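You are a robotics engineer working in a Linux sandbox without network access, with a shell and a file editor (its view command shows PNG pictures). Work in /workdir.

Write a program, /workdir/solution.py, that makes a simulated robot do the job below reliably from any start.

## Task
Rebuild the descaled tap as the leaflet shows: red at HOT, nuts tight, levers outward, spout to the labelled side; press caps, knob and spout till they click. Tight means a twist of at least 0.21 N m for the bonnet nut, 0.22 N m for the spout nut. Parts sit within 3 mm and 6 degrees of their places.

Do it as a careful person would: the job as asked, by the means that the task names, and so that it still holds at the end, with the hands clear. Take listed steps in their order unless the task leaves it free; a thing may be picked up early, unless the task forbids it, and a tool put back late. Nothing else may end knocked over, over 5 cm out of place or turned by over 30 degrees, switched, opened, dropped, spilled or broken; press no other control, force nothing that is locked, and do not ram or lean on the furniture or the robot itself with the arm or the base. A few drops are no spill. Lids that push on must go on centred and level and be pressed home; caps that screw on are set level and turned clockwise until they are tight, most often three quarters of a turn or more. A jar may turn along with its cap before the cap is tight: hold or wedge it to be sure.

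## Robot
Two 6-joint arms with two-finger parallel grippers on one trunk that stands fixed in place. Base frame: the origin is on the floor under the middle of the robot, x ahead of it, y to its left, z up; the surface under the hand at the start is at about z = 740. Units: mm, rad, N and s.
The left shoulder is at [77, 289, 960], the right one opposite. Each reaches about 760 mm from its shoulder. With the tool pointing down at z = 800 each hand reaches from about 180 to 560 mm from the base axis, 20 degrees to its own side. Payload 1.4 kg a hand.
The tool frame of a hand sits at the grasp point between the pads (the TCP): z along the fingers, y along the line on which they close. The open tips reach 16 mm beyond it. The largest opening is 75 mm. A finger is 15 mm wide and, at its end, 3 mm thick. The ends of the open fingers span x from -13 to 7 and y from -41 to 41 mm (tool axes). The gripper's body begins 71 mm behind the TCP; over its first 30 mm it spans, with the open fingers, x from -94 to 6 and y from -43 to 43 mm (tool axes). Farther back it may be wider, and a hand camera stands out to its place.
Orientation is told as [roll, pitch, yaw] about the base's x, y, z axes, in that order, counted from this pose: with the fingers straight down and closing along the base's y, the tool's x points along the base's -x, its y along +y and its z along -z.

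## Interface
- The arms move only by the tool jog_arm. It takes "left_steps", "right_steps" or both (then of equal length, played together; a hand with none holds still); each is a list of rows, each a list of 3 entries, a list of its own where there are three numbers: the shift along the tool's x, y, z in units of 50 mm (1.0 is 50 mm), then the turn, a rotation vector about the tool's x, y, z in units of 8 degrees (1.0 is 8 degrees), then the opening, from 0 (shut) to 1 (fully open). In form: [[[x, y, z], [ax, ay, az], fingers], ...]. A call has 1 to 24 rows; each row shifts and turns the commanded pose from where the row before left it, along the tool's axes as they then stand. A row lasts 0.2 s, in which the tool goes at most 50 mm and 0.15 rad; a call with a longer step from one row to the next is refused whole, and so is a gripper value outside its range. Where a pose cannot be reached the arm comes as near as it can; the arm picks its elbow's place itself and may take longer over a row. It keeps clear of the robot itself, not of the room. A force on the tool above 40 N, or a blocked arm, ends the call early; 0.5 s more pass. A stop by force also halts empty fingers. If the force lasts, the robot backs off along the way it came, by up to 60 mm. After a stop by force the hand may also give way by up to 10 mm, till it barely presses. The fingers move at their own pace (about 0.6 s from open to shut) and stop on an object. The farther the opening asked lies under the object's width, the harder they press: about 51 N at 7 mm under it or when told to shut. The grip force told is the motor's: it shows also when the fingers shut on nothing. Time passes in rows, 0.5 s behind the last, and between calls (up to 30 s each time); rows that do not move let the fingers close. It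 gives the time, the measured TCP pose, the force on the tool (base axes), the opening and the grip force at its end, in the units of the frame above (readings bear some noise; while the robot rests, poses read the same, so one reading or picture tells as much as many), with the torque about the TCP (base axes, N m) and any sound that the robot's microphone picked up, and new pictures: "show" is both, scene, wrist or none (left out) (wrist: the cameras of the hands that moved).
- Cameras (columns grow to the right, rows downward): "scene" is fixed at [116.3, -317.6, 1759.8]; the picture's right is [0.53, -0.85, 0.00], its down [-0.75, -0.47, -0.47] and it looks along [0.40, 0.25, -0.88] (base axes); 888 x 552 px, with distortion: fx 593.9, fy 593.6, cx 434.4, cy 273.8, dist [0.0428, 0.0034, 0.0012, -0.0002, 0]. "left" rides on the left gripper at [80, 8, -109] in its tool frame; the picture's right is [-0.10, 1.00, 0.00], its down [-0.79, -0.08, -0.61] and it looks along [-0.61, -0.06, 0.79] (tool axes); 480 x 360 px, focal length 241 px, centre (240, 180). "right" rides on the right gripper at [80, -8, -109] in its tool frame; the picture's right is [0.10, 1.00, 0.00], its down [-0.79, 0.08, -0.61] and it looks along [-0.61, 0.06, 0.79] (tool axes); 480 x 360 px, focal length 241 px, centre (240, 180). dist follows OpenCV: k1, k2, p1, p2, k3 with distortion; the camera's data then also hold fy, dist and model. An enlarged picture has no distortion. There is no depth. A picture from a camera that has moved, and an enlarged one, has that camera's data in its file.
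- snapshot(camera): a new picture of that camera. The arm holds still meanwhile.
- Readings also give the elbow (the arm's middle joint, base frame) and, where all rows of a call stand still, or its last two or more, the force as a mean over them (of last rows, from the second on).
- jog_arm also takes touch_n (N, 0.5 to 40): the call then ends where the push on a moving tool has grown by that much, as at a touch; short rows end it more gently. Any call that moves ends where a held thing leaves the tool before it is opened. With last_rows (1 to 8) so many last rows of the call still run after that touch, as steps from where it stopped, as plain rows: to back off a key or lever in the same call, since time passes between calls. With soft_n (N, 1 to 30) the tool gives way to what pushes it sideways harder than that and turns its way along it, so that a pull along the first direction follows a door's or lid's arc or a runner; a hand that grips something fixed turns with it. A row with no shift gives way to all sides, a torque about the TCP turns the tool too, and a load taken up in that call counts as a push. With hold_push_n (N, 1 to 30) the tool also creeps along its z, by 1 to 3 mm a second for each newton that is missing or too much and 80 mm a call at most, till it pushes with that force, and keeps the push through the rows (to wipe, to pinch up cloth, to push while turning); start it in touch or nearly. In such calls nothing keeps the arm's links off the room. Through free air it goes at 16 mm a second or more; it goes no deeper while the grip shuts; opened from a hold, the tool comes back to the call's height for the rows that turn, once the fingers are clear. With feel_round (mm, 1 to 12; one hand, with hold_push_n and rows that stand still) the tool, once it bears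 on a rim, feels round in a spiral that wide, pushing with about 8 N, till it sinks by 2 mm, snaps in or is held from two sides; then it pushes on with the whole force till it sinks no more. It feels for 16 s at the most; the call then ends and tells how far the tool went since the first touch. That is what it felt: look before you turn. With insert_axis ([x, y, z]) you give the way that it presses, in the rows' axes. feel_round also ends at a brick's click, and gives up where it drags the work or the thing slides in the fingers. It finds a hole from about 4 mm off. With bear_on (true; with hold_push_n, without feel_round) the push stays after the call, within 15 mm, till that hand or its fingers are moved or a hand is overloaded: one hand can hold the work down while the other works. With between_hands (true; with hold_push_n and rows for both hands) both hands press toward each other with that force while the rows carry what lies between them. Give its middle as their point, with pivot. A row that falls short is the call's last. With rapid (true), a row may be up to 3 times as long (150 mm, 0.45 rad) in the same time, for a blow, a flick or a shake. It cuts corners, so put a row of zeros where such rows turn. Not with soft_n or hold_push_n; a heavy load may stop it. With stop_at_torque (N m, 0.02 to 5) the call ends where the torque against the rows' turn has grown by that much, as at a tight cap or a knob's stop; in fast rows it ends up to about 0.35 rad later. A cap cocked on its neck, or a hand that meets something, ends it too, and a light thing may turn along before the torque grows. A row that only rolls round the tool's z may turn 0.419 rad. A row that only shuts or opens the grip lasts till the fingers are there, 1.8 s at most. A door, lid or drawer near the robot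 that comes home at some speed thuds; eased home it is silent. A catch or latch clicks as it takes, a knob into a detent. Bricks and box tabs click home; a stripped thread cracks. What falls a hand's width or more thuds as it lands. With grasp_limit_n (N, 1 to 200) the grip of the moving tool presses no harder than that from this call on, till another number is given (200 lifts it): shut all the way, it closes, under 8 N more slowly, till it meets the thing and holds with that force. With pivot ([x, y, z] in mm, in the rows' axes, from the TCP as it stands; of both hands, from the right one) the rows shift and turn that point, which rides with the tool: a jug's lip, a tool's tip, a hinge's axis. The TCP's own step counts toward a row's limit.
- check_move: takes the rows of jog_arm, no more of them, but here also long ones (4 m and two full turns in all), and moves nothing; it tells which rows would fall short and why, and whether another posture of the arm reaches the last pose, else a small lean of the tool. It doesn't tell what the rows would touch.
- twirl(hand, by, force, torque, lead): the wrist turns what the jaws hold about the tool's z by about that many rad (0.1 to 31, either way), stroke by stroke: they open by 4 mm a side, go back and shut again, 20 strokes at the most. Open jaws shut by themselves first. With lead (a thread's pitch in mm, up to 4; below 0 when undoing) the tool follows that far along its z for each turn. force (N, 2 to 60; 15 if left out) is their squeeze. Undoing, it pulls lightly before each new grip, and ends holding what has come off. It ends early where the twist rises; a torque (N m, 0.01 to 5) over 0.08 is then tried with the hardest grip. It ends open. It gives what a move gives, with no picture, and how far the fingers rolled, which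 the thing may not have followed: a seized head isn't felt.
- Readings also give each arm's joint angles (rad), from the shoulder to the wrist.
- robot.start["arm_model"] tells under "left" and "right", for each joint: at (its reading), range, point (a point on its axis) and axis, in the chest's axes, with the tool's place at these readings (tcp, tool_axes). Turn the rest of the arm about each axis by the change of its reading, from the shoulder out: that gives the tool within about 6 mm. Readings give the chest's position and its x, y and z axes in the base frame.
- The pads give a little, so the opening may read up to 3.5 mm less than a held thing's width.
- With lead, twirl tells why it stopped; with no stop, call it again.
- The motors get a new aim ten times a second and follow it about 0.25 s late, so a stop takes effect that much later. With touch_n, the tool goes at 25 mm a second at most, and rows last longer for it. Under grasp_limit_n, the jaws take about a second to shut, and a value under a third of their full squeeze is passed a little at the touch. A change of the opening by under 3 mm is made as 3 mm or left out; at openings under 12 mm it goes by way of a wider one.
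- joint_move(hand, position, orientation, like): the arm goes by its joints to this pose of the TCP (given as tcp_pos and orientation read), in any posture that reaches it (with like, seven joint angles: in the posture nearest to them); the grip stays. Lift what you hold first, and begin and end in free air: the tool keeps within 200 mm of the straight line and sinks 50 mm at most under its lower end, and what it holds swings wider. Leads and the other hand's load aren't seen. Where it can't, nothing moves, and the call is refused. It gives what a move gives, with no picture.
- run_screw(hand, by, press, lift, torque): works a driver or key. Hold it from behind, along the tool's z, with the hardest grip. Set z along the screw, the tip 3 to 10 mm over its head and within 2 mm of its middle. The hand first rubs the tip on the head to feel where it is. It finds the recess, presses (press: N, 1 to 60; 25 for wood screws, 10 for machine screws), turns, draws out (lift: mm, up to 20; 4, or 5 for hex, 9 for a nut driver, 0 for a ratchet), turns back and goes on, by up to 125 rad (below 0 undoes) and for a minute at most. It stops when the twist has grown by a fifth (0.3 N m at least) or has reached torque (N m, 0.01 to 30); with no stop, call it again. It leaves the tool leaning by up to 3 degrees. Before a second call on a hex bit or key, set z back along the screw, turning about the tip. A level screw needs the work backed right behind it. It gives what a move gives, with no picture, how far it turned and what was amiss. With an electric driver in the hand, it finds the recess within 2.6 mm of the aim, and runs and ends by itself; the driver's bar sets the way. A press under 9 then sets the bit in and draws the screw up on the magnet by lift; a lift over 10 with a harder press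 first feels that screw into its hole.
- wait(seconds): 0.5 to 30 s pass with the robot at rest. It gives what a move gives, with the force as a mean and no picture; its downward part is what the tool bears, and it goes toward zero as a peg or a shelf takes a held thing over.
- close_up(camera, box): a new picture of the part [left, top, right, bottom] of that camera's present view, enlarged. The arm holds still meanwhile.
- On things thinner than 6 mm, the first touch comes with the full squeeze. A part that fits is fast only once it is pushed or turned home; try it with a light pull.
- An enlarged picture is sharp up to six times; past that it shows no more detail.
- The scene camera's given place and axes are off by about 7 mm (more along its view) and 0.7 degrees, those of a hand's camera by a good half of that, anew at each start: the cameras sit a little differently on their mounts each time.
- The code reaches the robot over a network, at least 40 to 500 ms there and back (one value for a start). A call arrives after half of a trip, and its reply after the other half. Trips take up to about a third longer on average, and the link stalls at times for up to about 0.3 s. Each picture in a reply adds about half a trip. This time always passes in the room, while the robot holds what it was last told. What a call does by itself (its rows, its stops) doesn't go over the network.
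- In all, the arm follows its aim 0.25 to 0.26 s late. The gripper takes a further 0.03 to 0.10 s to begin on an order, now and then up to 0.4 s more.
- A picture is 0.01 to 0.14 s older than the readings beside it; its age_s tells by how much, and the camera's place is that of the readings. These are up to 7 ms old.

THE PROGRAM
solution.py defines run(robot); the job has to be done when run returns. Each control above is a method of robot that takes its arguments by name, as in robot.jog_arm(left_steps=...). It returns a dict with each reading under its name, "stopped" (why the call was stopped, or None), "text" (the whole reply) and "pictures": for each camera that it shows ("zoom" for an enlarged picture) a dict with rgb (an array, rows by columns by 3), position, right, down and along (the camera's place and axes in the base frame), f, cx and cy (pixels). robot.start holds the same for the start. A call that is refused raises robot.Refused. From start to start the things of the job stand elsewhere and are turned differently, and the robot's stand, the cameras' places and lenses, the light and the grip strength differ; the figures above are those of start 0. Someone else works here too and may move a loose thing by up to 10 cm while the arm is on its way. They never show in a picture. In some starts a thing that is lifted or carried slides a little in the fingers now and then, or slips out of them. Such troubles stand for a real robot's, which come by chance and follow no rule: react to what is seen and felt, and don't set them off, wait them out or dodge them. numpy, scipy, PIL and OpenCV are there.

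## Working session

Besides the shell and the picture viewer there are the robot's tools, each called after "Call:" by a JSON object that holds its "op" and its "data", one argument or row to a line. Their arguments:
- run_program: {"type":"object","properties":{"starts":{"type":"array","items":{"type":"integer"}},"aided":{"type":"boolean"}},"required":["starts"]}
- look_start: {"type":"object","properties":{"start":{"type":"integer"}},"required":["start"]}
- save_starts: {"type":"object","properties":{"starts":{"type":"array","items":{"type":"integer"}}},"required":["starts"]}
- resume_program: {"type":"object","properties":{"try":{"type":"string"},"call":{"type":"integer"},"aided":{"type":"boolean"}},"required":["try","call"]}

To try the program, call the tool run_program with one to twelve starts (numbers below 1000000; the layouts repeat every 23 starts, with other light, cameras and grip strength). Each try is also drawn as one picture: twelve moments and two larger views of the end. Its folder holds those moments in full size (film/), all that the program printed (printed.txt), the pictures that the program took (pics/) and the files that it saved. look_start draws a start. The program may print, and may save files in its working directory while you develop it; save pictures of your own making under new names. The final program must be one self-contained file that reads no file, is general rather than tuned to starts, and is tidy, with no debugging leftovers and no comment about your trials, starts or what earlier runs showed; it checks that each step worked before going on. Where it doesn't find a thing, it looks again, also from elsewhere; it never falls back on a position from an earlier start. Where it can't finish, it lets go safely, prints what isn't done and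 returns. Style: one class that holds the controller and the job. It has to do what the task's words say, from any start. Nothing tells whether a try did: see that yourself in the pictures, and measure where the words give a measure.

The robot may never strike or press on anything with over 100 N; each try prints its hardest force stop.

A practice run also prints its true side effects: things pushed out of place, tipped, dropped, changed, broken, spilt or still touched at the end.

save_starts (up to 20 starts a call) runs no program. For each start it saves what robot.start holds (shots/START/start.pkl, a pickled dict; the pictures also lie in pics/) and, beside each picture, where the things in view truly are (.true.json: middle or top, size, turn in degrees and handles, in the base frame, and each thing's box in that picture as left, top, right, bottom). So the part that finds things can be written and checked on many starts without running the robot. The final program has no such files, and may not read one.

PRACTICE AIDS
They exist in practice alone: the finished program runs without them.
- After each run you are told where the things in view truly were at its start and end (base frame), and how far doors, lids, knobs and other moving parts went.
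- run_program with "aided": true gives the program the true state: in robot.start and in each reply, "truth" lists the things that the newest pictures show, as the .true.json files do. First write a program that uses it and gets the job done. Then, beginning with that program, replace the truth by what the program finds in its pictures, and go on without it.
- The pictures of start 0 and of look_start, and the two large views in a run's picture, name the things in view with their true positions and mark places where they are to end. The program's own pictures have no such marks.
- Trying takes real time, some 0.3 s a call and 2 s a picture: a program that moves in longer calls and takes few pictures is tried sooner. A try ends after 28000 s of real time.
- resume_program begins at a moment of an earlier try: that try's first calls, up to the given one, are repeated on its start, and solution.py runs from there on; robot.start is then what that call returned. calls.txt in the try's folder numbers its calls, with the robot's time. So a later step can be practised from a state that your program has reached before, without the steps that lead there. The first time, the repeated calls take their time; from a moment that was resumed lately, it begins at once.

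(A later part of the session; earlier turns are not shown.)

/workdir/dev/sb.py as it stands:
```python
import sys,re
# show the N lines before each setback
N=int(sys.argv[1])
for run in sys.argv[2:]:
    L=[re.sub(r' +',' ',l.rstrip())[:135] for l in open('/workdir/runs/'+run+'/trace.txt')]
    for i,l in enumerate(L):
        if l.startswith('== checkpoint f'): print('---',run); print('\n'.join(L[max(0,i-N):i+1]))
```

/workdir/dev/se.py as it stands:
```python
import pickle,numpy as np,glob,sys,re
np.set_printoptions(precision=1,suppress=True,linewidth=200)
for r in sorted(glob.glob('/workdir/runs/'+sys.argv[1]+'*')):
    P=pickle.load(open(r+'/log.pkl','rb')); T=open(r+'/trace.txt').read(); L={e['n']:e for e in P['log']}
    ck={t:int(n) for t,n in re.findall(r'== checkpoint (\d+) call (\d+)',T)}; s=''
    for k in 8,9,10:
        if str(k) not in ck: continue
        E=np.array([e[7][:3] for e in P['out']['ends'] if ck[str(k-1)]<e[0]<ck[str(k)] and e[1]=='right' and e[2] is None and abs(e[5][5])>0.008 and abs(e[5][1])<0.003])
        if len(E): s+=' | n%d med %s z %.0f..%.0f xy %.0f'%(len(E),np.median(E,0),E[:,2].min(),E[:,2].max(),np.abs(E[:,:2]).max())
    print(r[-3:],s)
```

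Call:
{"op": "run_program", "data": {
  "starts": [115,116,117,118,119,120,121,122,123,124,125,126],
  "aided": true
}}

```text
start 115: the program ran to its end; ended at 3156 s after 1805 calls; force stops 0; side effects: none; picture: runs/059_start115/film.png
truly, at the start (base frame, mm): trim ring middle [369.0, -192.0, 744.0], turned -80.0 degrees; trim ring middle [371.0, -320.0, 744.0], turned -101.0 degrees; trim ring middle [384.0, -412.0, 744.0], turned -81.0 degrees; seat washer middle [444.0, 128.0, 745.0], turned -129.0 degrees; red cartridge middle [585.0, 220.0, 791.0], turned -90.0 degrees; valve bell middle [466.0, -293.0, 761.0], turned -101.0 degrees; tap lever middle [586.0, -317.0, 746.0], turned -84.0 degrees; seat washer middle [404.0, 152.0, 745.0], turned -96.0 degrees; blue cartridge middle [585.0, 275.0, 791.0], turned -90.0 degrees; valve bell middle [478.0, -440.0, 761.0], turned -72.0 degrees; tap lever middle [613.0, -439.0, 746.0], turned -103.0 degrees; spout seal middle [362.0, 84.0, 745.0], turned -57.0 degrees; lift rod middle [585.0, 165.0, 785.0], turned -90.0 degrees; bonnet nut middle [483.0, 173.0, 747.0], turned -93.0 degrees; red index cap middle [537.0, -397.0, 746.0], turned -108.0 degrees; bonnet nut middle [518.0, 233.0, 747.0], turned -111.0 degrees
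truly, at the end (base frame, mm): trim ring middle [520.0, -24.0, 794.0], turned -38.0 degrees; trim ring middle [520.0, -177.0, 794.0], turned -81.0 degrees; trim ring middle [520.0, -100.0, 794.0], turned -69.0 degrees; valve bell middle [519.0, -25.0, 819.0], turned -71.0 degrees; tap lever middle [519.0, -202.0, 846.0], turned -92.0 degrees; valve bell middle [519.0, -176.0, 819.0], turned -41.0 degrees; tap lever middle [519.0, 2.0, 846.0], turned 91.0 degrees; lift rod middle [553.0, -100.0, 835.0], turned -98.0 degrees; red index cap middle [520.0, -24.0, 860.0], turned -68.0 degrees; blue index cap middle [520.0, -176.0, 860.0], turned -85.0 degrees; spout nut middle [520.0, -100.0, 818.0], turned -20.0 degrees; swan neck spout middle [473.0, -100.0, 894.0], turned -90.0 degrees; rod knob middle [553.0, -100.0, 882.0], turned -55.0 degrees
ring: it is not where it was | The tap is rebuilt.
calls 1805 sim t 3156.4 real 3854 cpu 299

start 116: the program ran to its end; ended at 3565 s after 1823 calls; force stops 0; side effects: none; picture: runs/059_start116/film.png
truly, at the start (base frame, mm): trim ring middle [373.0, -230.0, 744.0], turned -107.0 degrees; trim ring middle [363.0, -357.0, 744.0], turned -91.0 degrees; trim ring middle [411.0, -479.0, 744.0], turned -71.0 degrees; seat washer middle [353.0, 28.0, 745.0], turned -93.0 degrees; red cartridge middle [585.0, 220.0, 791.0], turned -90.0 degrees; valve bell middle [587.0, -268.0, 761.0], turned -83.0 degrees; tap lever middle [673.0, -278.0, 746.0], turned -60.0 degrees; seat washer middle [402.0, 138.0, 745.0], turned -100.0 degrees; blue cartridge middle [585.0, 275.0, 791.0], turned -90.0 degrees; valve bell middle [464.0, -372.0, 761.0], turned -80.0 degrees; tap lever middle [622.0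, -400.0, 746.0], turned -102.0 degrees; spout seal middle [397.0, 54.0, 745.0], turned -74.0 degrees; lift rod middle [585.0, 165.0, 785.0], turned -90.0 degrees; bonnet nut middle [476.0, 181.0, 747.0], turned -130.0 degrees; red index cap middle [537.0, -374.0, 746.0], turned -54.0 degrees; bonnet nut middle [461.0, 275.0, 747.0], turned -109.0 degrees
truly, at the end (base frame, mm): trim ring middle [521.0, -24.0, 794.0], turned -67.0 degrees; trim ring middle [520.0, -176.0, 794.0], turned -63.0 degrees; trim ring middle [520.0, -100.0, 794.0], turned -8.0 degrees; valve bell middle [519.0, -176.0, 819.0], turned -42.0 degrees; tap lever middle [519.0, 2.0, 846.0], turned 90.0 degrees; valve bell middle [520.0, -24.0, 819.0], turned -35.0 degrees; tap lever middle [520.0, -202.0, 846.0], turned -89.0 degrees; spout seal middle [520.0, -100.0, 811.0], turned -106.0 degrees; lift rod middle [553.0, -100.0, 835.0], turned -100.0 degrees; red index cap middle [520.0, -24.0, 860.0], turned -16.0 degrees; blue index cap middle [520.0, -176.0, 860.0], turned -74.0 degrees; spout nut middle [520.0, -100.0, 818.0], turned -42.0 degrees; swan neck spout middle [473.0, -100.0, 894.0], turned -90.0 degrees; rod knob middle [553.0, -100.0, 882.0], turned -56.0 degrees
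The tap is rebuilt.
calls 1823 sim t 3565.2 real 4262 cpu 281

start 117: the program ran to its end; ended at 4154 s after 1933 calls; force stops 0; side effects: none; picture: runs/059_start117/film.png
truly, at the start (base frame, mm): trim ring middle [372.0, -281.0, 744.0], turned -95.0 degrees; trim ring middle [384.0, -354.0, 744.0], turned -68.0 degrees; trim ring middle [389.0, -428.0, 744.0], turned -91.0 degrees; seat washer middle [360.0, 155.0, 745.0], turned -118.0 degrees; red cartridge middle [585.0, 220.0, 791.0], turned -90.0 degrees; valve bell middle [467.0, -313.0, 761.0], turned -100.0 degrees; tap lever middle [640.0, -301.0, 746.0], turned -110.0 degrees; seat washer middle [365.0, 201.0, 745.0], turned -69.0 degrees; blue cartridge middle [585.0, 275.0, 791.0], turned -90.0 degrees; valve bell middle [474.0, -417.0, 761.0], turned -106.0 degrees; tap lever middle [586.0, -469.0, 746.0], turned -95.0 degrees; spout seal middle [362.0, -52.0, 745.0], turned -80.0 degrees; lift rod middle [585.0, 165.0, 785.0], turned -90.0 degrees; bonnet nut middle [474.0, 178.0, 747.0], turned -80.0 degrees; red index cap middle [582.0, -399.0, 746.0], turned -109.0 degrees; bonnet nut middle [459.0, 291.0, 747.0], turned -118.0 degrees
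truly, at the end (base frame, mm): trim ring middle [521.0, -24.0, 794.0], turned -67.0 degrees; trim ring middle [521.0, -100.0, 794.0], turned -64.0 degrees; trim ring middle [520.0, -176.0, 794.0], turned -56.0 degrees; valve bell middle [520.0, -24.0, 819.0], turned -63.0 degrees; tap lever middle [520.0, -202.0, 846.0], turned -91.0 degrees; valve bell middle [519.0, -176.0, 819.0], turned -75.0 degrees; tap lever middle [520.0, 2.0, 846.0], turned 90.0 degrees; spout seal middle [520.0, -100.0, 811.0], turned -112.0 degrees; lift rod middle [553.0, -100.0, 835.0], turned -99.0 degrees; red index cap middle [520.0, -24.0, 860.0], turned -68.0 degrees; blue index cap middle [520.0, -176.0, 860.0], turned -49.0 degrees; spout nut middle [520.0, -100.0, 818.0], turned -4.0 degrees; swan neck spout middle [473.0, -101.0, 894.0], turned -90.0 degrees; rod knob middle [553.0, -100.0, 882.0], turned -60.0 degrees
seal: it cannot be seen in the hand | bonnet nut: the fingers missed it | The tap is rebuilt.
calls 1933 sim t 4153.5 real 4939 cpu 283

start 118: the program ran to its end; ended at 3852 s after 1896 calls; force stops 0; side effects: none; picture: runs/059_start118/film.png
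truly, at the start (base frame, mm): trim ring middle [398.0, -146.0, 744.0], turned -117.0 degrees; trim ring middle [378.0, -332.0, 744.0], turned -69.0 degrees; trim ring middle [364.0, -454.0, 744.0], turned -86.0 degrees; seat washer middle [378.0, 158.0, 745.0], turned -77.0 degrees; red cartridge middle [585.0, 220.0, 791.0], turned -90.0 degrees; valve bell middle [458.0, -272.0, 761.0], turned -86.0 degrees; tap lever middle [630.0, -273.0, 746.0], turned -88.0 degrees; seat washer middle [404.0, 97.0, 745.0], turned -121.0 degrees; blue cartridge middle [585.0, 275.0, 791.0], turned -90.0 degrees; valve bell middle [463.0, -377.0, 761.0], turned -128.0 degrees; tap lever middle [688.0, -367.0, 746.0], turned -109.0 degrees; spout seal middle [360.0, -12.0, 745.0], turned -68.0 degrees; lift rod middle [585.0, 165.0, 785.0], turned -90.0 degrees; bonnet nut middle [465.0, 180.0, 747.0], turned -93.0 degrees; red index cap middle [402.0, -262.0, 746.0], turned -74.0 degrees; bonnet nut middle [385.0, 242.0, 747.0], turned -121.0 degrees
truly, at the end (base frame, mm): trim ring middle [521.0, -24.0, 794.0], turned -85.0 degrees; trim ring middle [519.0, -177.0, 794.0], turned -35.0 degrees; trim ring middle [520.0, -100.0, 794.0], turned -65.0 degrees; valve bell middle [519.0, -176.0, 819.0], turned -106.0 degrees; tap lever middle [519.0, -202.0, 846.0], turned -91.0 degrees; valve bell middle [519.0, -24.0, 819.0], turned -85.0 degrees; tap lever middle [520.0, 2.0, 846.0], turned 89.0 degrees; spout seal middle [520.0, -100.0, 811.0], turned -82.0 degrees; lift rod middle [553.0, -101.0, 835.0], turned -85.0 degrees; red index cap middle [520.0, -24.0, 860.0], turned -49.0 degrees; blue index cap middle [520.0, -176.0, 860.0], turned -63.0 degrees; spout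 nut middle [520.0, -100.0, 818.0], turned -22.0 degrees; swan neck spout middle [473.0, -101.0, 894.0], turned -89.0 degrees; rod knob middle [553.0, -101.0, 882.0], turned -92.0 degrees
ring: it is not where it was | spout nut: the fingers missed it | The tap is rebuilt.
calls 1896 sim t 3851.9 real 4552 cpu 298

start 119: the program ran to its end; ended at 3277 s after 1987 calls; force stops 0; side effects: none; picture: runs/059_start119/film.png
truly, at the start (base frame, mm): trim ring middle [406.0, -224.0, 744.0], turned -99.0 degrees; trim ring middle [378.0, -322.0, 744.0], turned -89.0 degrees; trim ring middle [421.0, -468.0, 744.0], turned -68.0 degrees; seat washer middle [407.0, 106.0, 745.0], turned -110.0 degrees; red cartridge middle [585.0, 220.0, 791.0], turned -90.0 degrees; valve bell middle [456.0, -318.0, 761.0], turned -94.0 degrees; tap lever middle [654.0, -234.0, 746.0], turned -107.0 degrees; seat washer middle [395.0, 159.0, 745.0], turned -57.0 degrees; blue cartridge middle [585.0, 275.0, 791.0], turned -90.0 degrees; valve bell middle [466.0, -394.0, 761.0], turned -99.0 degrees; tap lever middle [647.0, -447.0, 746.0], turned -127.0 degrees; spout seal middle [421.0, 46.0, 745.0], turned -59.0 degrees; lift rod middle [585.0, 165.0, 785.0], turned -90.0 degrees; bonnet nut middle [490.0, 169.0, 747.0], turned -106.0 degrees; red index cap middle [553.0, -404.0, 746.0], turned -92.0 degrees; bonnet nut middle [437.0, 271.0, 747.0], turned -120.0 degrees
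truly, at the end (base frame, mm): trim ring middle [520.0, -100.0, 794.0], turned -99.0 degrees; trim ring middle [519.0, -25.0, 794.0], turned -53.0 degrees; trim ring middle [519.0, -176.0, 794.0], turned -30.0 degrees; valve bell middle [519.0, -24.0, 819.0], turned -53.0 degrees; tap lever middle [521.0, -202.0, 846.0], turned -88.0 degrees; valve bell middle [520.0, -176.0, 819.0], turned -71.0 degrees; tap lever middle [519.0, 2.0, 846.0], turned 91.0 degrees; spout seal middle [520.0, -100.0, 811.0], turned -85.0 degrees; lift rod middle [553.0, -100.0, 835.0], turned -85.0 degrees; red index cap middle [520.0, -24.0, 860.0], turned -50.0 degrees; blue index cap middle [520.0, -176.0, 860.0], turned -64.0 degrees; spout nut middle [520.0, -100.0, 818.0], turned -36.0 degrees; swan neck spout middle [473.0, -100.0, 894.0], turned -90.0 degrees; rod knob middle [553.0, -100.0, 882.0], turned -77.0 degrees
bonnet nut: it does not go on | lever: it is not where it was | lever: a pose is out of reach | The tap is rebuilt.
calls 1987 sim t 3277.1 real 4170 cpu 321

start 120: the program ran to its end; ended at 2962 s after 1651 calls; force stops 0; side effects: none; picture: runs/059_start120/film.png
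truly, at the start (base frame, mm): trim ring middle [374.0, -210.0, 744.0], turned -93.0 degrees; trim ring middle [388.0, -364.0, 744.0], turned -84.0 degrees; trim ring middle [405.0, -453.0, 744.0], turned -75.0 degrees; seat washer middle [420.0, 91.0, 745.0], turned -67.0 degrees; red cartridge middle [585.0, 220.0, 791.0], turned -90.0 degrees; valve bell middle [471.0, -296.0, 761.0], turned -105.0 degrees; tap lever middle [610.0, -320.0, 746.0], turned -115.0 degrees; seat washer middle [389.0, 213.0, 745.0], turned -73.0 degrees; blue cartridge middle [585.0, 275.0, 791.0], turned -90.0 degrees; valve bell middle [483.0, -419.0, 761.0], turned -103.0 degrees; tap lever middle [596.0, -455.0, 746.0], turned -119.0 degrees; spout seal middle [356.0, 32.0, 745.0], turned -78.0 degrees; lift rod middle [585.0, 165.0, 785.0], turned -90.0 degrees; bonnet nut middle [502.0, 175.0, 747.0], turned -80.0 degrees; red index cap middle [599.0, -241.0, 746.0], turned -62.0 degrees; bonnet nut middle [387.0, 261.0, 747.0], turned -94.0 degrees
truly, at the end (base frame, mm): trim ring middle [520.0, -24.0, 794.0], turned -56.0 degrees; trim ring middle [520.0, -100.0, 794.0], turned -65.0 degrees; trim ring middle [520.0, -176.0, 794.0], turned -37.0 degrees; seat washer middle [520.0, -25.0, 801.0], turned -81.0 degrees; valve bell middle [519.0, -24.0, 819.0], turned -68.0 degrees; tap lever middle [519.0, -202.0, 846.0], turned -91.0 degrees; valve bell middle [519.0, -176.0, 819.0], turned -72.0 degrees; tap lever middle [519.0, 2.0, 846.0], turned 91.0 degrees; lift rod middle [553.0, -100.0, 835.0], turned -100.0 degrees; red index cap middle [520.0, -24.0, 860.0], turned -97.0 degrees; blue index cap middle [520.0, -176.0, 860.0], turned -52.0 degrees; spout nut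 middle [520.0, -100.0, 818.0], turned -35.0 degrees; swan neck spout middle [473.0, -102.0, 894.0], turned -88.0 degrees; rod knob middle [553.0, -100.0, 882.0], turned -39.0 degrees
bonnet nut: the fingers missed it | The tap is rebuilt.
calls 1651 sim t 2962.1 real 3680 cpu 257

start 121: the program ran to its end; ended at 3090 s after 1724 calls; force stops 1, the hardest at 40 N; side effects: none; picture: runs/059_start121/film.png
truly, at the start (base frame, mm): trim ring middle [383.0, -271.0, 744.0], turned -58.0 degrees; trim ring middle [367.0, -350.0, 744.0], turned -99.0 degrees; trim ring middle [372.0, -433.0, 744.0], turned -73.0 degrees; seat washer middle [382.0, 63.0, 745.0], turned -99.0 degrees; red cartridge middle [585.0, 220.0, 791.0], turned -90.0 degrees; valve bell middle [480.0, -318.0, 761.0], turned -86.0 degrees; tap lever middle [604.0, -273.0, 746.0], turned -53.0 degrees; seat washer middle [375.0, 212.0, 745.0], turned -101.0 degrees; blue cartridge middle [585.0, 275.0, 791.0], turned -90.0 degrees; valve bell middle [455.0, -396.0, 761.0], turned -85.0 degrees; tap lever middle [684.0, -421.0, 746.0], turned -102.0 degrees; spout seal middle [419.0, 105.0, 745.0], turned -100.0 degrees; lift rod middle [585.0, 165.0, 785.0], turned -90.0 degrees; bonnet nut middle [464.0, 183.0, 747.0], turned -113.0 degrees; red index cap middle [525.0, -403.0, 746.0], turned -74.0 degrees; bonnet nut middle [437.0, 284.0, 747.0], turned -92.0 degrees
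truly, at the end (base frame, mm): trim ring middle [519.0, -176.0, 794.0], turned -46.0 degrees; trim ring middle [519.0, -25.0, 794.0], turned -57.0 degrees; trim ring middle [520.0, -101.0, 794.0], turned -38.0 degrees; valve bell middle [520.0, -176.0, 819.0], turned -66.0 degrees; tap lever middle [521.0, -202.0, 846.0], turned -89.0 degrees; valve bell middle [520.0, -24.0, 819.0], turned -39.0 degrees; tap lever middle [521.0, 2.0, 846.0], turned 89.0 degrees; lift rod middle [553.0, -100.0, 835.0], turned -99.0 degrees; red index cap middle [520.0, -24.0, 860.0], turned -29.0 degrees; blue index cap middle [520.0, -176.0, 860.0], turned -32.0 degrees; spout nut middle [520.0, -100.0, 818.0], turned -43.0 degrees; swan neck spout middle [473.0, -100.0, 894.0], turned -90.0 degrees; rod knob middle [553.0, -100.0, 882.0], turned -46.0 degrees
bonnet nut: it is not where it was | lever: the arm stopped: stopped in row 8 (right hand): the held thing left the tool; the c | The tap is rebuilt.
calls 1724 sim t 3089.9 real 3867 cpu 290

start 122: the program ran to its end; ended at 3047 s after 1781 calls; force stops 0; side effects: none; picture: runs/059_start122/film.png
truly, at the start (base frame, mm): trim ring middle [372.0, -146.0, 744.0], turned -100.0 degrees; trim ring middle [377.0, -278.0, 744.0], turned -93.0 degrees; trim ring middle [364.0, -396.0, 744.0], turned -83.0 degrees; seat washer middle [368.0, 144.0, 745.0], turned -63.0 degrees; red cartridge middle [585.0, 220.0, 791.0], turned -90.0 degrees; valve bell middle [463.0, -280.0, 761.0], turned -93.0 degrees; tap lever middle [581.0, -304.0, 746.0], turned -96.0 degrees; seat washer middle [424.0, 119.0, 745.0], turned -66.0 degrees; blue cartridge middle [585.0, 275.0, 791.0], turned -90.0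 degrees; valve bell middle [470.0, -414.0, 761.0], turned -92.0 degrees; tap lever middle [634.0, -413.0, 746.0], turned -90.0 degrees; spout seal middle [406.0, 22.0, 745.0], turned -77.0 degrees; lift rod middle [585.0, 165.0, 785.0], turned -90.0 degrees; bonnet nut middle [513.0, 203.0, 747.0], turned -105.0 degrees; red index cap middle [520.0, -352.0, 746.0], turned -78.0 degrees; bonnet nut middle [455.0, 233.0, 747.0], turned -81.0 degrees
truly, at the end (base frame, mm): trim ring middle [520.0, -25.0, 794.0], turned -65.0 degrees; trim ring middle [519.0, -177.0, 794.0], turned -82.0 degrees; trim ring middle [520.0, -101.0, 794.0], turned -73.0 degrees; valve bell middle [520.0, -25.0, 819.0], turned -63.0 degrees; tap lever middle [520.0, -202.0, 846.0], turned -90.0 degrees; valve bell middle [519.0, -176.0, 819.0], turned -59.0 degrees; tap lever middle [520.0, 1.0, 846.0], turned 91.0 degrees; spout seal middle [520.0, -100.0, 811.0], turned -92.0 degrees; lift rod middle [553.0, -100.0, 835.0], turned -84.0 degrees; red index cap middle [520.0, -25.0, 860.0], turned -40.0 degrees; blue index cap middle [520.0, -176.0, 860.0], turned -107.0 degrees; spout nut middle [520.0, -100.0, 818.0], turned -49.0 degrees; swan neck spout middle [473.0, -100.0, 894.0], turned -91.0 degrees; rod knob middle [553.0, -100.0, 882.0], turned -32.0 degrees
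spout nut: the fingers missed it | The tap is rebuilt.
calls 1781 sim t 3047.1 real 3837 cpu 285

start 123: the program ran to its end; ended at 1690 s after 666 calls; force stops 0; side effects: none; picture: runs/059_start123/film.png
truly, at the start (base frame, mm): trim ring middle [389.0, -277.0, 744.0], turned -92.0 degrees; trim ring middle [382.0, -348.0, 744.0], turned -96.0 degrees; trim ring middle [376.0, -450.0, 744.0], turned -76.0 degrees; seat washer middle [371.0, 58.0, 745.0], turned -115.0 degrees; red cartridge middle [585.0, 220.0, 791.0], turned -90.0 degrees; valve bell middle [407.0, -190.0, 761.0], turned -75.0 degrees; tap lever middle [589.0, -262.0, 746.0], turned -114.0 degrees; seat washer middle [460.0, 237.0, 745.0], turned -61.0 degrees; blue cartridge middle [585.0, 275.0, 791.0], turned -90.0 degrees; valve bell middle [463.0, -330.0, 761.0], turned -109.0 degrees; tap lever middle [646.0, -420.0, 746.0], turned -71.0 degrees; spout seal middle [416.0, 43.0, 745.0], turned -76.0 degrees; lift rod middle [585.0, 165.0, 785.0], turned -90.0 degrees; bonnet nut middle [490.0, 179.0, 747.0], turned -113.0 degrees; red index cap middle [529.0, -398.0, 746.0], turned -73.0 degrees; bonnet nut middle [383.0, 250.0, 747.0], turned -112.0 degrees
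truly, at the end (base frame, mm): trim ring middle [519.0, -176.0, 794.0], turned -80.0 degrees; trim ring middle [519.0, -101.0, 794.0], turned -77.0 degrees; trim ring middle [519.0, -24.0, 794.0], turned -19.0 degrees; seat washer middle [371.0, 58.0, 745.0], turned -115.0 degrees; red cartridge middle [585.0, 220.0, 791.0], turned -90.0 degrees; valve bell middle [407.0, -190.0, 761.0], turned -75.0 degrees; tap lever middle [589.0, -262.0, 746.0], turned -114.0 degrees; seat washer middle [460.0, 237.0, 745.0], turned -61.0 degrees; blue cartridge middle [585.0, 275.0, 791.0], turned -90.0 degrees; valve bell middle [463.0, -330.0, 761.0], turned -109.0 degrees; tap lever middle [646.0, -420.0, 746.0], turned -71.0 degrees; spout seal middle [556.0, -88.0, 802.0], turned -28.0 degrees; lift rod middle [585.0, 165.0, 785.0], turned -90.0 degrees; bonnet nut middle [490.0, 179.0, 747.0], turned -113.0 degrees; red index cap middle [529.0, -398.0, 746.0], turned -73.0 degrees; bonnet nut middle [383.0, 250.0, 747.0], turned -112.0 degrees
seal: it is not on its post | Stopped: the seal could not be fitted. | Not done: fit a seal, fit a washer, fit a washer, fit the red cartridge, fit the blue cart
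calls 666 sim t 1689.8 real 1715 cpu 290

start 124: the program ran to its end; ended at 4017 s after 1955 calls; force stops 0; side effects: none; picture: runs/059_start124/film.png
truly, at the start (base frame, mm): trim ring middle [394.0, -260.0, 744.0], turned -94.0 degrees; trim ring middle [432.0, -346.0, 744.0], turned -78.0 degrees; trim ring middle [374.0, -425.0, 744.0], turned -106.0 degrees; seat washer middle [463.0, 193.0, 745.0], turned -121.0 degrees; red cartridge middle [585.0, 220.0, 791.0], turned -90.0 degrees; valve bell middle [387.0, -184.0, 761.0], turned -84.0 degrees; tap lever middle [597.0, -286.0, 746.0], turned -114.0 degrees; seat washer middle [378.0, 146.0, 745.0], turned -109.0 degrees; blue cartridge middle [585.0, 275.0, 791.0], turned -90.0 degrees; valve bell middle [483.0, -421.0, 761.0], turned -88.0 degrees; tap lever middle [631.0, -457.0, 746.0], turned -128.0 degrees; spout seal middle [429.0, -3.0, 745.0], turned -87.0 degrees; lift rod middle [585.0, 165.0, 785.0], turned -90.0 degrees; bonnet nut middle [443.0, 64.0, 747.0], turned -84.0 degrees; red index cap middle [620.0, -381.0, 746.0], turned -52.0 degrees; bonnet nut middle [415.0, 280.0, 747.0], turned -92.0 degrees
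truly, at the end (base frame, mm): trim ring middle [520.0, -25.0, 794.0], turned -70.0 degrees; trim ring middle [519.0, -100.0, 794.0], turned -81.0 degrees; trim ring middle [520.0, -177.0, 794.0], turned 6.0 degrees; valve bell middle [520.0, -24.0, 819.0], turned -74.0 degrees; tap lever middle [520.0, -202.0, 846.0], turned -90.0 degrees; valve bell middle [520.0, -176.0, 819.0], turned -59.0 degrees; tap lever middle [520.0, 2.0, 846.0], turned 90.0 degrees; spout seal middle [520.0, -100.0, 811.0], turned -80.0 degrees; lift rod middle [553.0, -100.0, 835.0], turned -101.0 degrees; bonnet nut middle [520.0, -24.0, 821.0], turned -32.0 degrees; red index cap middle [520.0, -24.0, 860.0], turned -12.0 degrees; blue index cap middle [520.0, -176.0, 860.0], turned -75.0 degrees; spout nut middle [520.0, -100.0, 818.0], turned -31.0 degrees; swan neck spout middle [473.0, -100.0, 894.0], turned -90.0 degrees; rod knob middle [553.0, -100.0, 882.0], turned -55.0 degrees
ring: the arm stopped: stopped in row 5 (right hand): the held thing left the tool; the co | bonnet nut: the fingers missed it | The tap is rebuilt.
calls 1955 sim t 4016.9 real 4725 cpu 278

start 125: the program ran to its end; ended at 3635 s after 1803 calls; force stops 0; side effects: none; picture: runs/059_start125/film.png
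truly, at the start (base frame, mm): trim ring middle [398.0, -164.0, 744.0], turned -67.0 degrees; trim ring middle [375.0, -358.0, 744.0], turned -106.0 degrees; trim ring middle [395.0, -460.0, 744.0], turned -76.0 degrees; seat washer middle [381.0, 133.0, 745.0], turned -70.0 degrees; red cartridge middle [585.0, 220.0, 791.0], turned -90.0 degrees; valve bell middle [461.0, -276.0, 761.0], turned -89.0 degrees; tap lever middle [613.0, -254.0, 746.0], turned -107.0 degrees; seat washer middle [489.0, 204.0, 745.0], turned -74.0 degrees; blue cartridge middle [585.0, 275.0, 791.0], turned -90.0 degrees; valve bell middle [479.0, -398.0, 761.0], turned -105.0 degrees; tap lever middle [584.0, -389.0, 746.0], turned -93.0 degrees; spout seal middle [421.0, 89.0, 745.0], turned -110.0 degrees; lift rod middle [585.0, 165.0, 785.0], turned -90.0 degrees; bonnet nut middle [444.0, 178.0, 747.0], turned -96.0 degrees; red index cap middle [625.0, -353.0, 746.0], turned -86.0 degrees; bonnet nut middle [449.0, 290.0, 747.0], turned -125.0 degrees
truly, at the end (base frame, mm): trim ring middle [521.0, -24.0, 794.0], turned -35.0 degrees; trim ring middle [520.0, -176.0, 794.0], turned -82.0 degrees; trim ring middle [520.0, -100.0, 794.0], turned -52.0 degrees; valve bell middle [520.0, -176.0, 819.0], turned -80.0 degrees; tap lever middle [520.0, -202.0, 846.0], turned -91.0 degrees; valve bell middle [520.0, -24.0, 819.0], turned -64.0 degrees; tap lever middle [519.0, 2.0, 846.0], turned 91.0 degrees; spout seal middle [520.0, -100.0, 811.0], turned -147.0 degrees; lift rod middle [553.0, -100.0, 835.0], turned -89.0 degrees; red index cap middle [520.0, -24.0, 860.0], turned -48.0 degrees; blue index cap middle [520.0, -176.0, 860.0], turned -92.0 degrees; spout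 nut middle [520.0, -100.0, 818.0], turned -18.0 degrees; swan neck spout middle [473.0, -101.0, 894.0], turned -90.0 degrees; rod knob middle [553.0, -100.0, 882.0], turned -75.0 degrees
ring: it is not where it was | lever: a pose is out of reach | The tap is rebuilt.
calls 1803 sim t 3635.0 real 4318 cpu 293

start 126: the program ran to its end; ended at 3650 s after 1950 calls; force stops 0; side effects: none; picture: runs/059_start126/film.png
truly, at the start (base frame, mm): trim ring middle [439.0, -279.0, 744.0], turned -92.0 degrees; trim ring middle [405.0, -359.0, 744.0], turned -84.0 degrees; trim ring middle [382.0, -438.0, 744.0], turned -98.0 degrees; seat washer middle [372.0, 21.0, 745.0], turned -84.0 degrees; red cartridge middle [585.0, 220.0, 791.0], turned -90.0 degrees; valve bell middle [407.0, -206.0, 761.0], turned -93.0 degrees; tap lever middle [631.0, -253.0, 746.0], turned -112.0 degrees; seat washer middle [350.0, 102.0, 745.0], turned -100.0 degrees; blue cartridge middle [585.0, 275.0, 791.0], turned -90.0 degrees; valve bell middle [471.0, -435.0, 761.0], turned -103.0 degrees; tap lever middle [635.0, -431.0, 746.0], turned -119.0 degrees; spout seal middle [446.0, 162.0, 745.0], turned -86.0 degrees; lift rod middle [585.0, 165.0, 785.0], turned -90.0 degrees; bonnet nut middle [497.0, 172.0, 747.0], turned -93.0 degrees; red index cap middle [477.0, -375.0, 746.0], turned -88.0 degrees; bonnet nut middle [441.0, 250.0, 747.0], turned -124.0 degrees
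truly, at the end (base frame, mm): trim ring middle [519.0, -176.0, 794.0], turned -80.0 degrees; trim ring middle [519.0, -100.0, 794.0], turned -81.0 degrees; trim ring middle [520.0, -25.0, 794.0], turned -45.0 degrees; seat washer middle [521.0, -176.0, 801.0], turned -100.0 degrees; valve bell middle [519.0, -24.0, 819.0], turned -77.0 degrees; tap lever middle [519.0, -202.0, 846.0], turned -90.0 degrees; valve bell middle [519.0, -176.0, 819.0], turned -72.0 degrees; tap lever middle [520.0, 2.0, 846.0], turned 90.0 degrees; lift rod middle [553.0, -100.0, 835.0], turned -85.0 degrees; red index cap middle [520.0, -24.0, 860.0], turned -45.0 degrees; blue index cap middle [520.0, -176.0, 860.0], turned -142.0 degrees; spout nut middle [520.0, -100.0, 818.0], turned -3.0 degrees; swan neck spout middle [473.0, -100.0, 894.0], turned -90.0 degrees; rod knob middle [553.0, -101.0, 882.0], turned -69.0 degrees
seal: the arm stopped: stopped in row 1 (left hand): the held thing left the tool; the com | bonnet nut: the arm stopped: stopped in row 6 (right hand): the held thing left the tool;  | The tap is rebuilt.
calls 1950 sim t 3650.2 real 4546 cpu 297
```

```bash
cd /workdir && python3 dev/ver.py 059; python3 dev/sb.py 9 059_start123 059_start117 059_start126 | cut -c1-150; python3 dev/se.py 059
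```

```text
start115 ['spout nut unseen', 'blue index cap unseen', 'rod knob unseen', 'swan neck spout unseen'] 15:snap 16:snap 18:snap 19:snap 0.68/0.08(22) 0.54/0.05(20) 0.49/0.06(20) Fmax 24
start116 ['spout nut unseen', 'rod knob unseen', 'swan neck spout unseen'] 15:snap 16:snap 18:snap 19:snap 0.56/0.10(21) 0.73/0.08(22) 0.72/0.06(21) Fmax 28
start117 ['spout nut unseen', 'blue index cap unseen', 'rod knob unseen', 'swan neck spout unseen'] 15:snap 16:snap 18:snap 19:snap 0.59/0.11(21) 0.54/0.08(21) 0.59/0.08(25) Fmax 24
start118 ['spout nut unseen', 'rod knob unseen', 'swan neck spout unseen'] 15:snap 16:snap 18:snap 19:snap 0.49/0.08(19) 0.58/0.09(20) 0.49/0.07(25) Fmax 19
start119 ['spout nut unseen', 'blue index cap unseen', 'rod knob unseen', 'swan neck spout unseen'] 15:snap 16:snap 18:snap 19:snap 0.62/0.07(20) 0.56/0.07(20) 0.54/0.07(20) Fmax 30
start120 ['spout nut unseen', 'blue index cap unseen', 'rod knob unseen', 'swan neck spout unseen'] 15:snap 16:snap 18:snap 19:snap 0.54/0.08(19) 0.55/0.08(21) 0.55/0.09(19) Fmax 22
start121 ['spout nut unseen', 'blue index cap unseen', 'rod knob unseen', 'swan neck spout unseen'] 15:snap 16:snap 18:snap 19:snap 0.52/0.09(19) 0.55/0.08(20) 0.70/0.07(21) Fmax 25
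start122 ['spout nut unseen', 'blue index cap unseen', 'rod knob unseen', 'swan neck spout unseen'] 15:snap 16:snap 18:snap 19:snap 0.50/0.10(20) 0.55/0.08(20) 0.60/0.09(21) Fmax 32
start123 ['seat washer unseen', 'seat washer unseen', 'spout seal [1, 0, 15] t1', 'red cartridge unseen', 'blue cartridge unseen', 'bonnet nut unseen', 'bonnet nut unseen', 'spout nut unseen', 'valve bell unseen', 'valve bell unseen', 'tap lever unseen', 'tap lever unseen', 'red index cap unseen', 'blue index cap unseen', 'lift rod unseen', 'rod knob unseen', 'swan neck spout unseen']   Fmax 7
start124 ['spout nut unseen', 'blue index cap unseen', 'rod knob unseen', 'swan neck spout unseen'] 15:snap 16:snap 18:snap 19:snap 0.72/0.11(22) 0.50/0.08(21) 0.52/0.08(18) Fmax 20
start125 ['spout nut unseen', 'blue index cap unseen', 'rod knob unseen', 'swan neck spout unseen'] 15:snap 16:snap 18:snap 19:snap 0.52/0.09(21) 0.50/0.10(21) 0.50/0.09(20) Fmax 20
start126 ['spout nut unseen', 'blue index cap unseen', 'rod knob unseen', 'swan neck spout unseen'] 15:snap 16:snap 18:snap 19:snap 0.72/0.09(22) 0.56/0.08(20) 0.58/0.09(20) Fmax 21
--- 059_start123
 held cam [ 0.17 1.19 -1.47] grip change [ 0.03 0.02 -0.03 0.02 0. -0. ] [0.98]
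 line_up 80 h 5.2 [ 0.26 0.32 -0. 0.72 0.47 0.1 ]
 dip lead 27 left 1.0 [-5.3 -2. -0.7]
 held cam [ 0.71 1.27 -0.56] grip change [ 0.15 0.05 -0.13 -0.19 -0.11 -0. ] [0.99]
 gate 80 at 0.3 [ 0.43 -0.13 0. -1.17 0.54 0. ]
== checkpoint h275 call 275 t 585.6
 placed [ 0.43 -0.13 14.26 -1.17 0.54 22.21] [0.24 0.48 0.31 0.26 0.44 0.38 0.33 0.34 0.41 0.39 0.46 0.45 0.4 0.45 0.46 0.53 0.48 0.39 
 placed [ 0.43 -0.13 14.26 -1.17 0.54 22.21] [0.2 0.44 0.32 0.32 0.32 0.41 0.31 0.39 0.4 0.48 0.38 0.43 0.4 0.48 0.48 0.41 0.62 0.48 0.
seal: it is not on its post
== checkpoint f282 call 282 t 599.2
--- 059_start117
 line_up 80 h 9.2 [-0.63 -0.01 -5.23 -0.47 0.06 -0.33]
 held cam [-1.46 0.23 -0.84] grip change [ 0.14 0.03 -0.08 -0.26 -0.12 0. ] [0.98]
 line_up 80 h 8.3 [-3.41 -0.5 -4.32 0.14 -0.32 -0.34]
 held cam [-1.91 0.11 -1.24] grip change [ 0.71 0.37 2.68 1.14 -2.33 0. ] [0.96]
 line_up 80 h -0.0 [ 6.31 2.88 4.04 -0.59 0.81 -0.26]
 held cam [-1.89 -0.53 -1.03] grip change [-0.2 -0.08 0.19 0.1 0.08 -0. ] [0.98]
 line_up 80 h 10.8 [-0.05 0.67 -6.77 -0.15 -0.24 -0.13]
 held cam [-1.5 0.03 -0.62] grip change [ 0.64 0.28 2.82 0.59 -1.54 0. ] [ 0. -0.05]
seal: it cannot be seen in the hand
== checkpoint f353 call 353 t 801.5
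--- 059_start117
 held cam [-1.91 0.11 -1.24] grip change [ 0.71 0.37 2.68 1.14 -2.33 0. ] [0.96]
 line_up 80 h -0.0 [ 6.31 2.88 4.04 -0.59 0.81 -0.26]
 held cam [-1.89 -0.53 -1.03] grip change [-0.2 -0.08 0.19 0.1 0.08 -0. ] [0.98]
 line_up 80 h 10.8 [-0.05 0.67 -6.77 -0.15 -0.24 -0.13]
 held cam [-1.5 0.03 -0.62] grip change [ 0.64 0.28 2.82 0.59 -1.54 0. ] [ 0. -0.05]
seal: it cannot be seen in the hand
== checkpoint f353 call 353 t 801.5
 held cam [-1.45 -1.44 -2.09] grip change [ 0.64 0.27 2.85 0.6 -1.47 0. ] [ 0. -0.05]
seal: it cannot be seen in the hand
== checkpoint f358 call 358 t 811.0
--- 059_start117
 twist 0 60 0.1 31.3
 twist 0 60 0.1 31.7
 twist 0 60 0.08 31.3
 twist 0 60 0.06 31.3
 placed [ -0.33 -0.33 2.11 -0.68 -0.53 103.86] [0.97 0. ]
 twist 0 60 0.06 31.3
 twist 0 60 0.06 31.3
 twist 0 60 0.05 31.0
bonnet nut: the fingers missed it
== checkpoint f1034 call 1034 t 2291.0
--- 059_start126
 tip at 11.2
 bear 5 [-1.6 0.4 4.4]
 tip at 9.0
 bear 8 [-1.2 0.3 8.1]
 tip at 8.5
 bear 11 [ 3.5 -2.3 7.4]
 tip at -2.5
 [291] jog_arm stopped in row 1 (left hand): the held thing left the tool; the commanded pose is now the measured one []
seal: the arm stopped: stopped in row 1 (left hand): the held thing left the tool; the commanded pose is now the measured one
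== checkpoint f291 call 291 t 620.3
--- 059_start126
 width 31.1 39.2
## bonnet nut right tipped 0 ('right', 14, 0) yaw 30 45 call 864
 take 1 [389.99 -34.73 740.38] [-5.54 -3.7 44. -0. 0.75 0.52]
 take 0.35 [389.76 -35.3 739.66] [ 2.86 2.38 22.22 0.71 -0.72 -0.47]
 take 0.07 [389.59 -35.16 739.84] [ 2.37 1.99 7.88 0.76 -0.55 -0.4 ]
 settled [-0.85 0.32 -0.1 0.79 0.41 -0.11]
 width 31.6 34.7
 [884] jog_arm stopped in row 6 (right hand): the held thing left the tool; the commanded pose is now the measured one []
bonnet nut: the arm stopped: stopped in row 6 (right hand): the held thing left the tool; the commanded pose is now the measured one
== checkpoint f884 call 884 t 1690.6
115  | n18 med [2.7 1.6 1.3] z -2..4 xy 4 | n17 med [1.9 0.8 8.7] z 3..13 xy 4 | n18 med [-0.3  1.2  7.2] z 4..10 xy 5
116  | n18 med [ 2.4 -0.2  9.5] z 4..12 xy 6 | n18 med [1.3 1.5 4.5] z 1..7 xy 4
117  | n18 med [ 1.9 -0.6  6.1] z 1..15 xy 6 | n17 med [-2.4  2.2  1.3] z -1..4 xy 5
118  | n17 med [2.4 0.1 4. ] z 0..8 xy 5 | n18 med [-1.1  0.5  5.7] z -1..11 xy 4
119  | n17 med [-0.1  2.   2.8] z 1..5 xy 3 | n17 med [0.7 3.9 5.1] z 0..12 xy 6 | n17 med [-0.2  1.1  5.1] z 3..9 xy 6
120  | n18 med [ 0.2 -0.1  4.3] z 1..13 xy 12 | n17 med [-1.9  6.7  2. ] z -2..4 xy 8
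121  | n17 med [ 0.3  2.6 -1.8] z -7..3 xy 8 | n18 med [-0.8 -0.2 -1.1] z -4..3 xy 3
122  | n17 med [-0.5 -1.   2.9] z 1..12 xy 4 | n18 med [-3.1  6.5  3.1] z 2..6 xy 8
123 
124  | n18 med [1.3 2.2 6.2] z -1..15 xy 6 | n17 med [4.1 1.8 5.2] z 2..8 xy 6
125  | n18 med [-0.9 -0.5 -4.2] z -6..-3 xy 3 | n18 med [ 1.7 -2.7  4.9] z -0..9 xy 5 | n18 med [-0.8 -1.7  2.8] z -1..8 xy 3
126  | n18 med [ 0.9 -0.9  0.5] z -2..3 xy 5 | n17 med [ 1.7 -0.9  2.7] z -1..5 xy 5 | n17 med [ 0.2 -2.3 -1.8] z -4..0 xy 4
```

```bash
cd /workdir && cat > dev/se2.py <<'E'
import pickle,numpy as np,sys
np.set_printoptions(precision=1,suppress=True,linewidth=200)
P=pickle.load(open('/workdir/runs/%s/log.pkl'%sys.argv[1],'rb')); lo,hi=int(sys.argv[2]),int(sys.argv[3]); E={e[0]:e for e in P['out']['ends']}
for e in P['log'][lo:hi]:
    r=e['reply']
    if e['name']!='jog_arm' or 'right_steps' not in e['args']: continue
    x=E.get(e['n']); s=''
    if x: s='err %s lead %s trav %s'%((x[3]-x[4])*1000,(x[6]-x[4])*1000,x[5][:4]*1000)
    print(e['n'],len(e['args']['right_steps']),np.array(r['right_tcp_pos']),r['right_width'],'fz',r['right_contact_force'][2],'T' if 'stop_at_torque' in e['args'] else '',s)
E
python3 dev/se2.py 059_start117 985 1034; for r in 118 120 122 124; do python3 dev/sb.py 2 059_start$r | grep -B3 -A1 "fingers missed"; done
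```

```text
986 1 [ 518.8 -171.5  836.7] 31.7 fz -1.0  
987 4 [ 518.8 -171.3  836.8] 50.4 fz -1.1  
988 19 [ 519.8 -174.4  844.1] 50.4 fz 0.2  err [  0.1 -23.9   5.2  -3.8  -2.3   3.2] lead [ -1.9  13.7 -29.2  21.8 -20.3 -21.8] trav [ 0.2  0.6 -1.2  2.4]
989 5 [ 519.2 -173.1  843.9] 50.4 fz -0.3  
990 5 [ 518.3 -173.9  842.1] 50.4 fz 0.0  
991 5 [ 517.3 -174.7  838.1] 50.4 fz -0.8  
992 4 [ 516.6 -173.9  838.4] 31.3 fz 0.4  
993 16 [ 518.5 -173.2  837.1] 31.3 fz 0.1 T 
994 1 [ 518.6 -172.4  838.1] 31.3 fz 0.5  
995 4 [ 518.7 -172.4  838.1] 50.4 fz -1.8  
996 19 [ 522.  -174.6  845.7] 50.4 fz 0.7  err [ -1.2 -22.7  -3.7  -1.8  -0.9   0.1] lead [ -5.7  13.7 -35.3  23.7 -19.2 -23.4] trav [ 0.2  0.6 -1.2  2.4]
997 5 [ 521.5 -174.6  844.7] 50.4 fz -0.7  
998 5 [ 520.6 -174.3  843.6] 50.4 fz -0.6  
999 5 [ 519.7 -174.9  842.7] 50.4 fz -0.1  
1000 4 [ 517.  -174.9  841.3] 31.3 fz -0.6  
1001 16 [ 518.7 -173.1  839.8] 31.3 fz 1.7 T 
1002 1 [ 518.5 -171.8  840.8] 31.3 fz 0.2  
1003 4 [ 518.5 -171.9  841. ] 50.0 fz -0.8  
1004 19 [ 520.1 -175.7  844.9] 50.0 fz -0.3  err [ -1.4 -26.    5.   -2.1   1.2   0.1] lead [ -5.7  13.7 -33.5  23.7 -18.7 -23.5] trav [ 0.2  0.6 -1.2  2.4]
1005 5 [ 520.3 -175.3  846.1] 50.0 fz -0.2  
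1006 5 [ 519.7 -174.9  843.6] 50.0 fz -0.4  
1007 5 [ 519.  -175.   840.6] 50.0 fz 1.0  
1010 4 [ 517.6 -174.3  840.3] 31.3 fz -1.2  
1011 16 [ 519.3 -173.4  839.2] 31.3 fz -0.2 T 
1012 1 [ 519.4 -172.   840.3] 31.3 fz -0.2  
1013 4 [ 519.4 -172.1  840.4] 50.4 fz 0.8  
1014 19 [ 519.7 -174.9  843.1] 50.4 fz 0.3  err [ -0.9 -20.6  -0.4   2.5  -0.6   2.1] lead [ -5.7  13.6 -33.5  23.7 -19.4 -23.5] trav [ 0.2  0.6 -1.2  2.4]
1015 5 [ 519.6 -175.4  841.7] 50.4 fz -0.2  
1016 5 [ 519.5 -175.6  841.2] 50.4 fz -1.0  
1017 5 [ 517.5 -174.7  839.7] 50.4 fz 1.4  
1018 4 [ 516.9 -174.2  839.8] 31.3 fz 0.3  
1019 16 [ 518.4 -172.4  838.6] 31.3 fz 0.0 T 
1020 1 [ 518.4 -171.5  839.6] 31.3 fz -2.9  
1021 4 [ 518.5 -171.6  839.8] 50.4 fz -1.2  
1022 19 [ 520.5 -175.7  845.7] 50.4 fz -0.4  err [ -1.1 -29.5   4.4  -0.8   2.9  -2. ] lead [ -5.7  13.6 -37.2  22.4 -19.1 -24.5] trav [ 0.2  0.6 -1.2  2.4]
1023 5 [ 519.9 -176.3  844.4] 50.4 fz 0.4  
1024 5 [ 519.2 -175.1  844.2] 50.4 fz -0.7  
1025 5 [ 519.4 -174.9  843.6] 50.4 fz -1.0  
1026 4 [ 518.  -173.2  843.8] 31.0 fz 0.6  
1027 16 [ 519.9 -172.9  842.5] 31.0 fz 0.2 T 
1028 2 [ 519.8 -171.7  843.7] 31.0 fz -1.9  
1029 4 [ 520.  -171.6  843.9] 50.0 fz -1.2  
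1030 19 [ 523.3 -173.9  848.9] 50.0 fz 0.4  err [  0.8 -30.8  -5.8  -2.3   4.4   2.5] lead [ -5.7  13.6 -47.5  22.4 -20.5 -23.5] trav [ 0.2  0.6 -1.2  2.4]
1031 5 [ 523.4 -174.   849.3] 50.0 fz 0.3  
1032 5 [ 520.9 -174.2  847.9] 50.0 fz -0.9  
1033 5 [ 522.6 -174.4  849.4] 50.0 fz -1.0  
1034 4 [ 521.5 -171.5  850.9] 13.7 fz -0.8  
== checkpoint f203 call 203 t 514.5
--- 059_start118
 [1154] jog_arm stopped in row 1 (right hand): the held thing left the tool; the commanded pose is now the measured one []
spout nut: the fingers missed it
== checkpoint f1154 call 1154 t 2490.5
--- 059_start120
 placed [ -0.27 0.19 1.06 -0.2 -0.43 104.05] [0.97 0. ]
bonnet nut: the fingers missed it
== checkpoint f825 call 825 t 1577.7
--- 059_start122
 width 0.0 38.8
spout nut: the fingers missed it
== checkpoint f985 call 985 t 1786.0
== checkpoint f114 call 114 t 349.7
--- 059_start124
 [959] jog_arm stopped in row 2 (right hand): the held thing left the tool; the commanded pose is now the measured one []
bonnet nut: the fingers missed it
== checkpoint f959 call 959 t 2049.9
```

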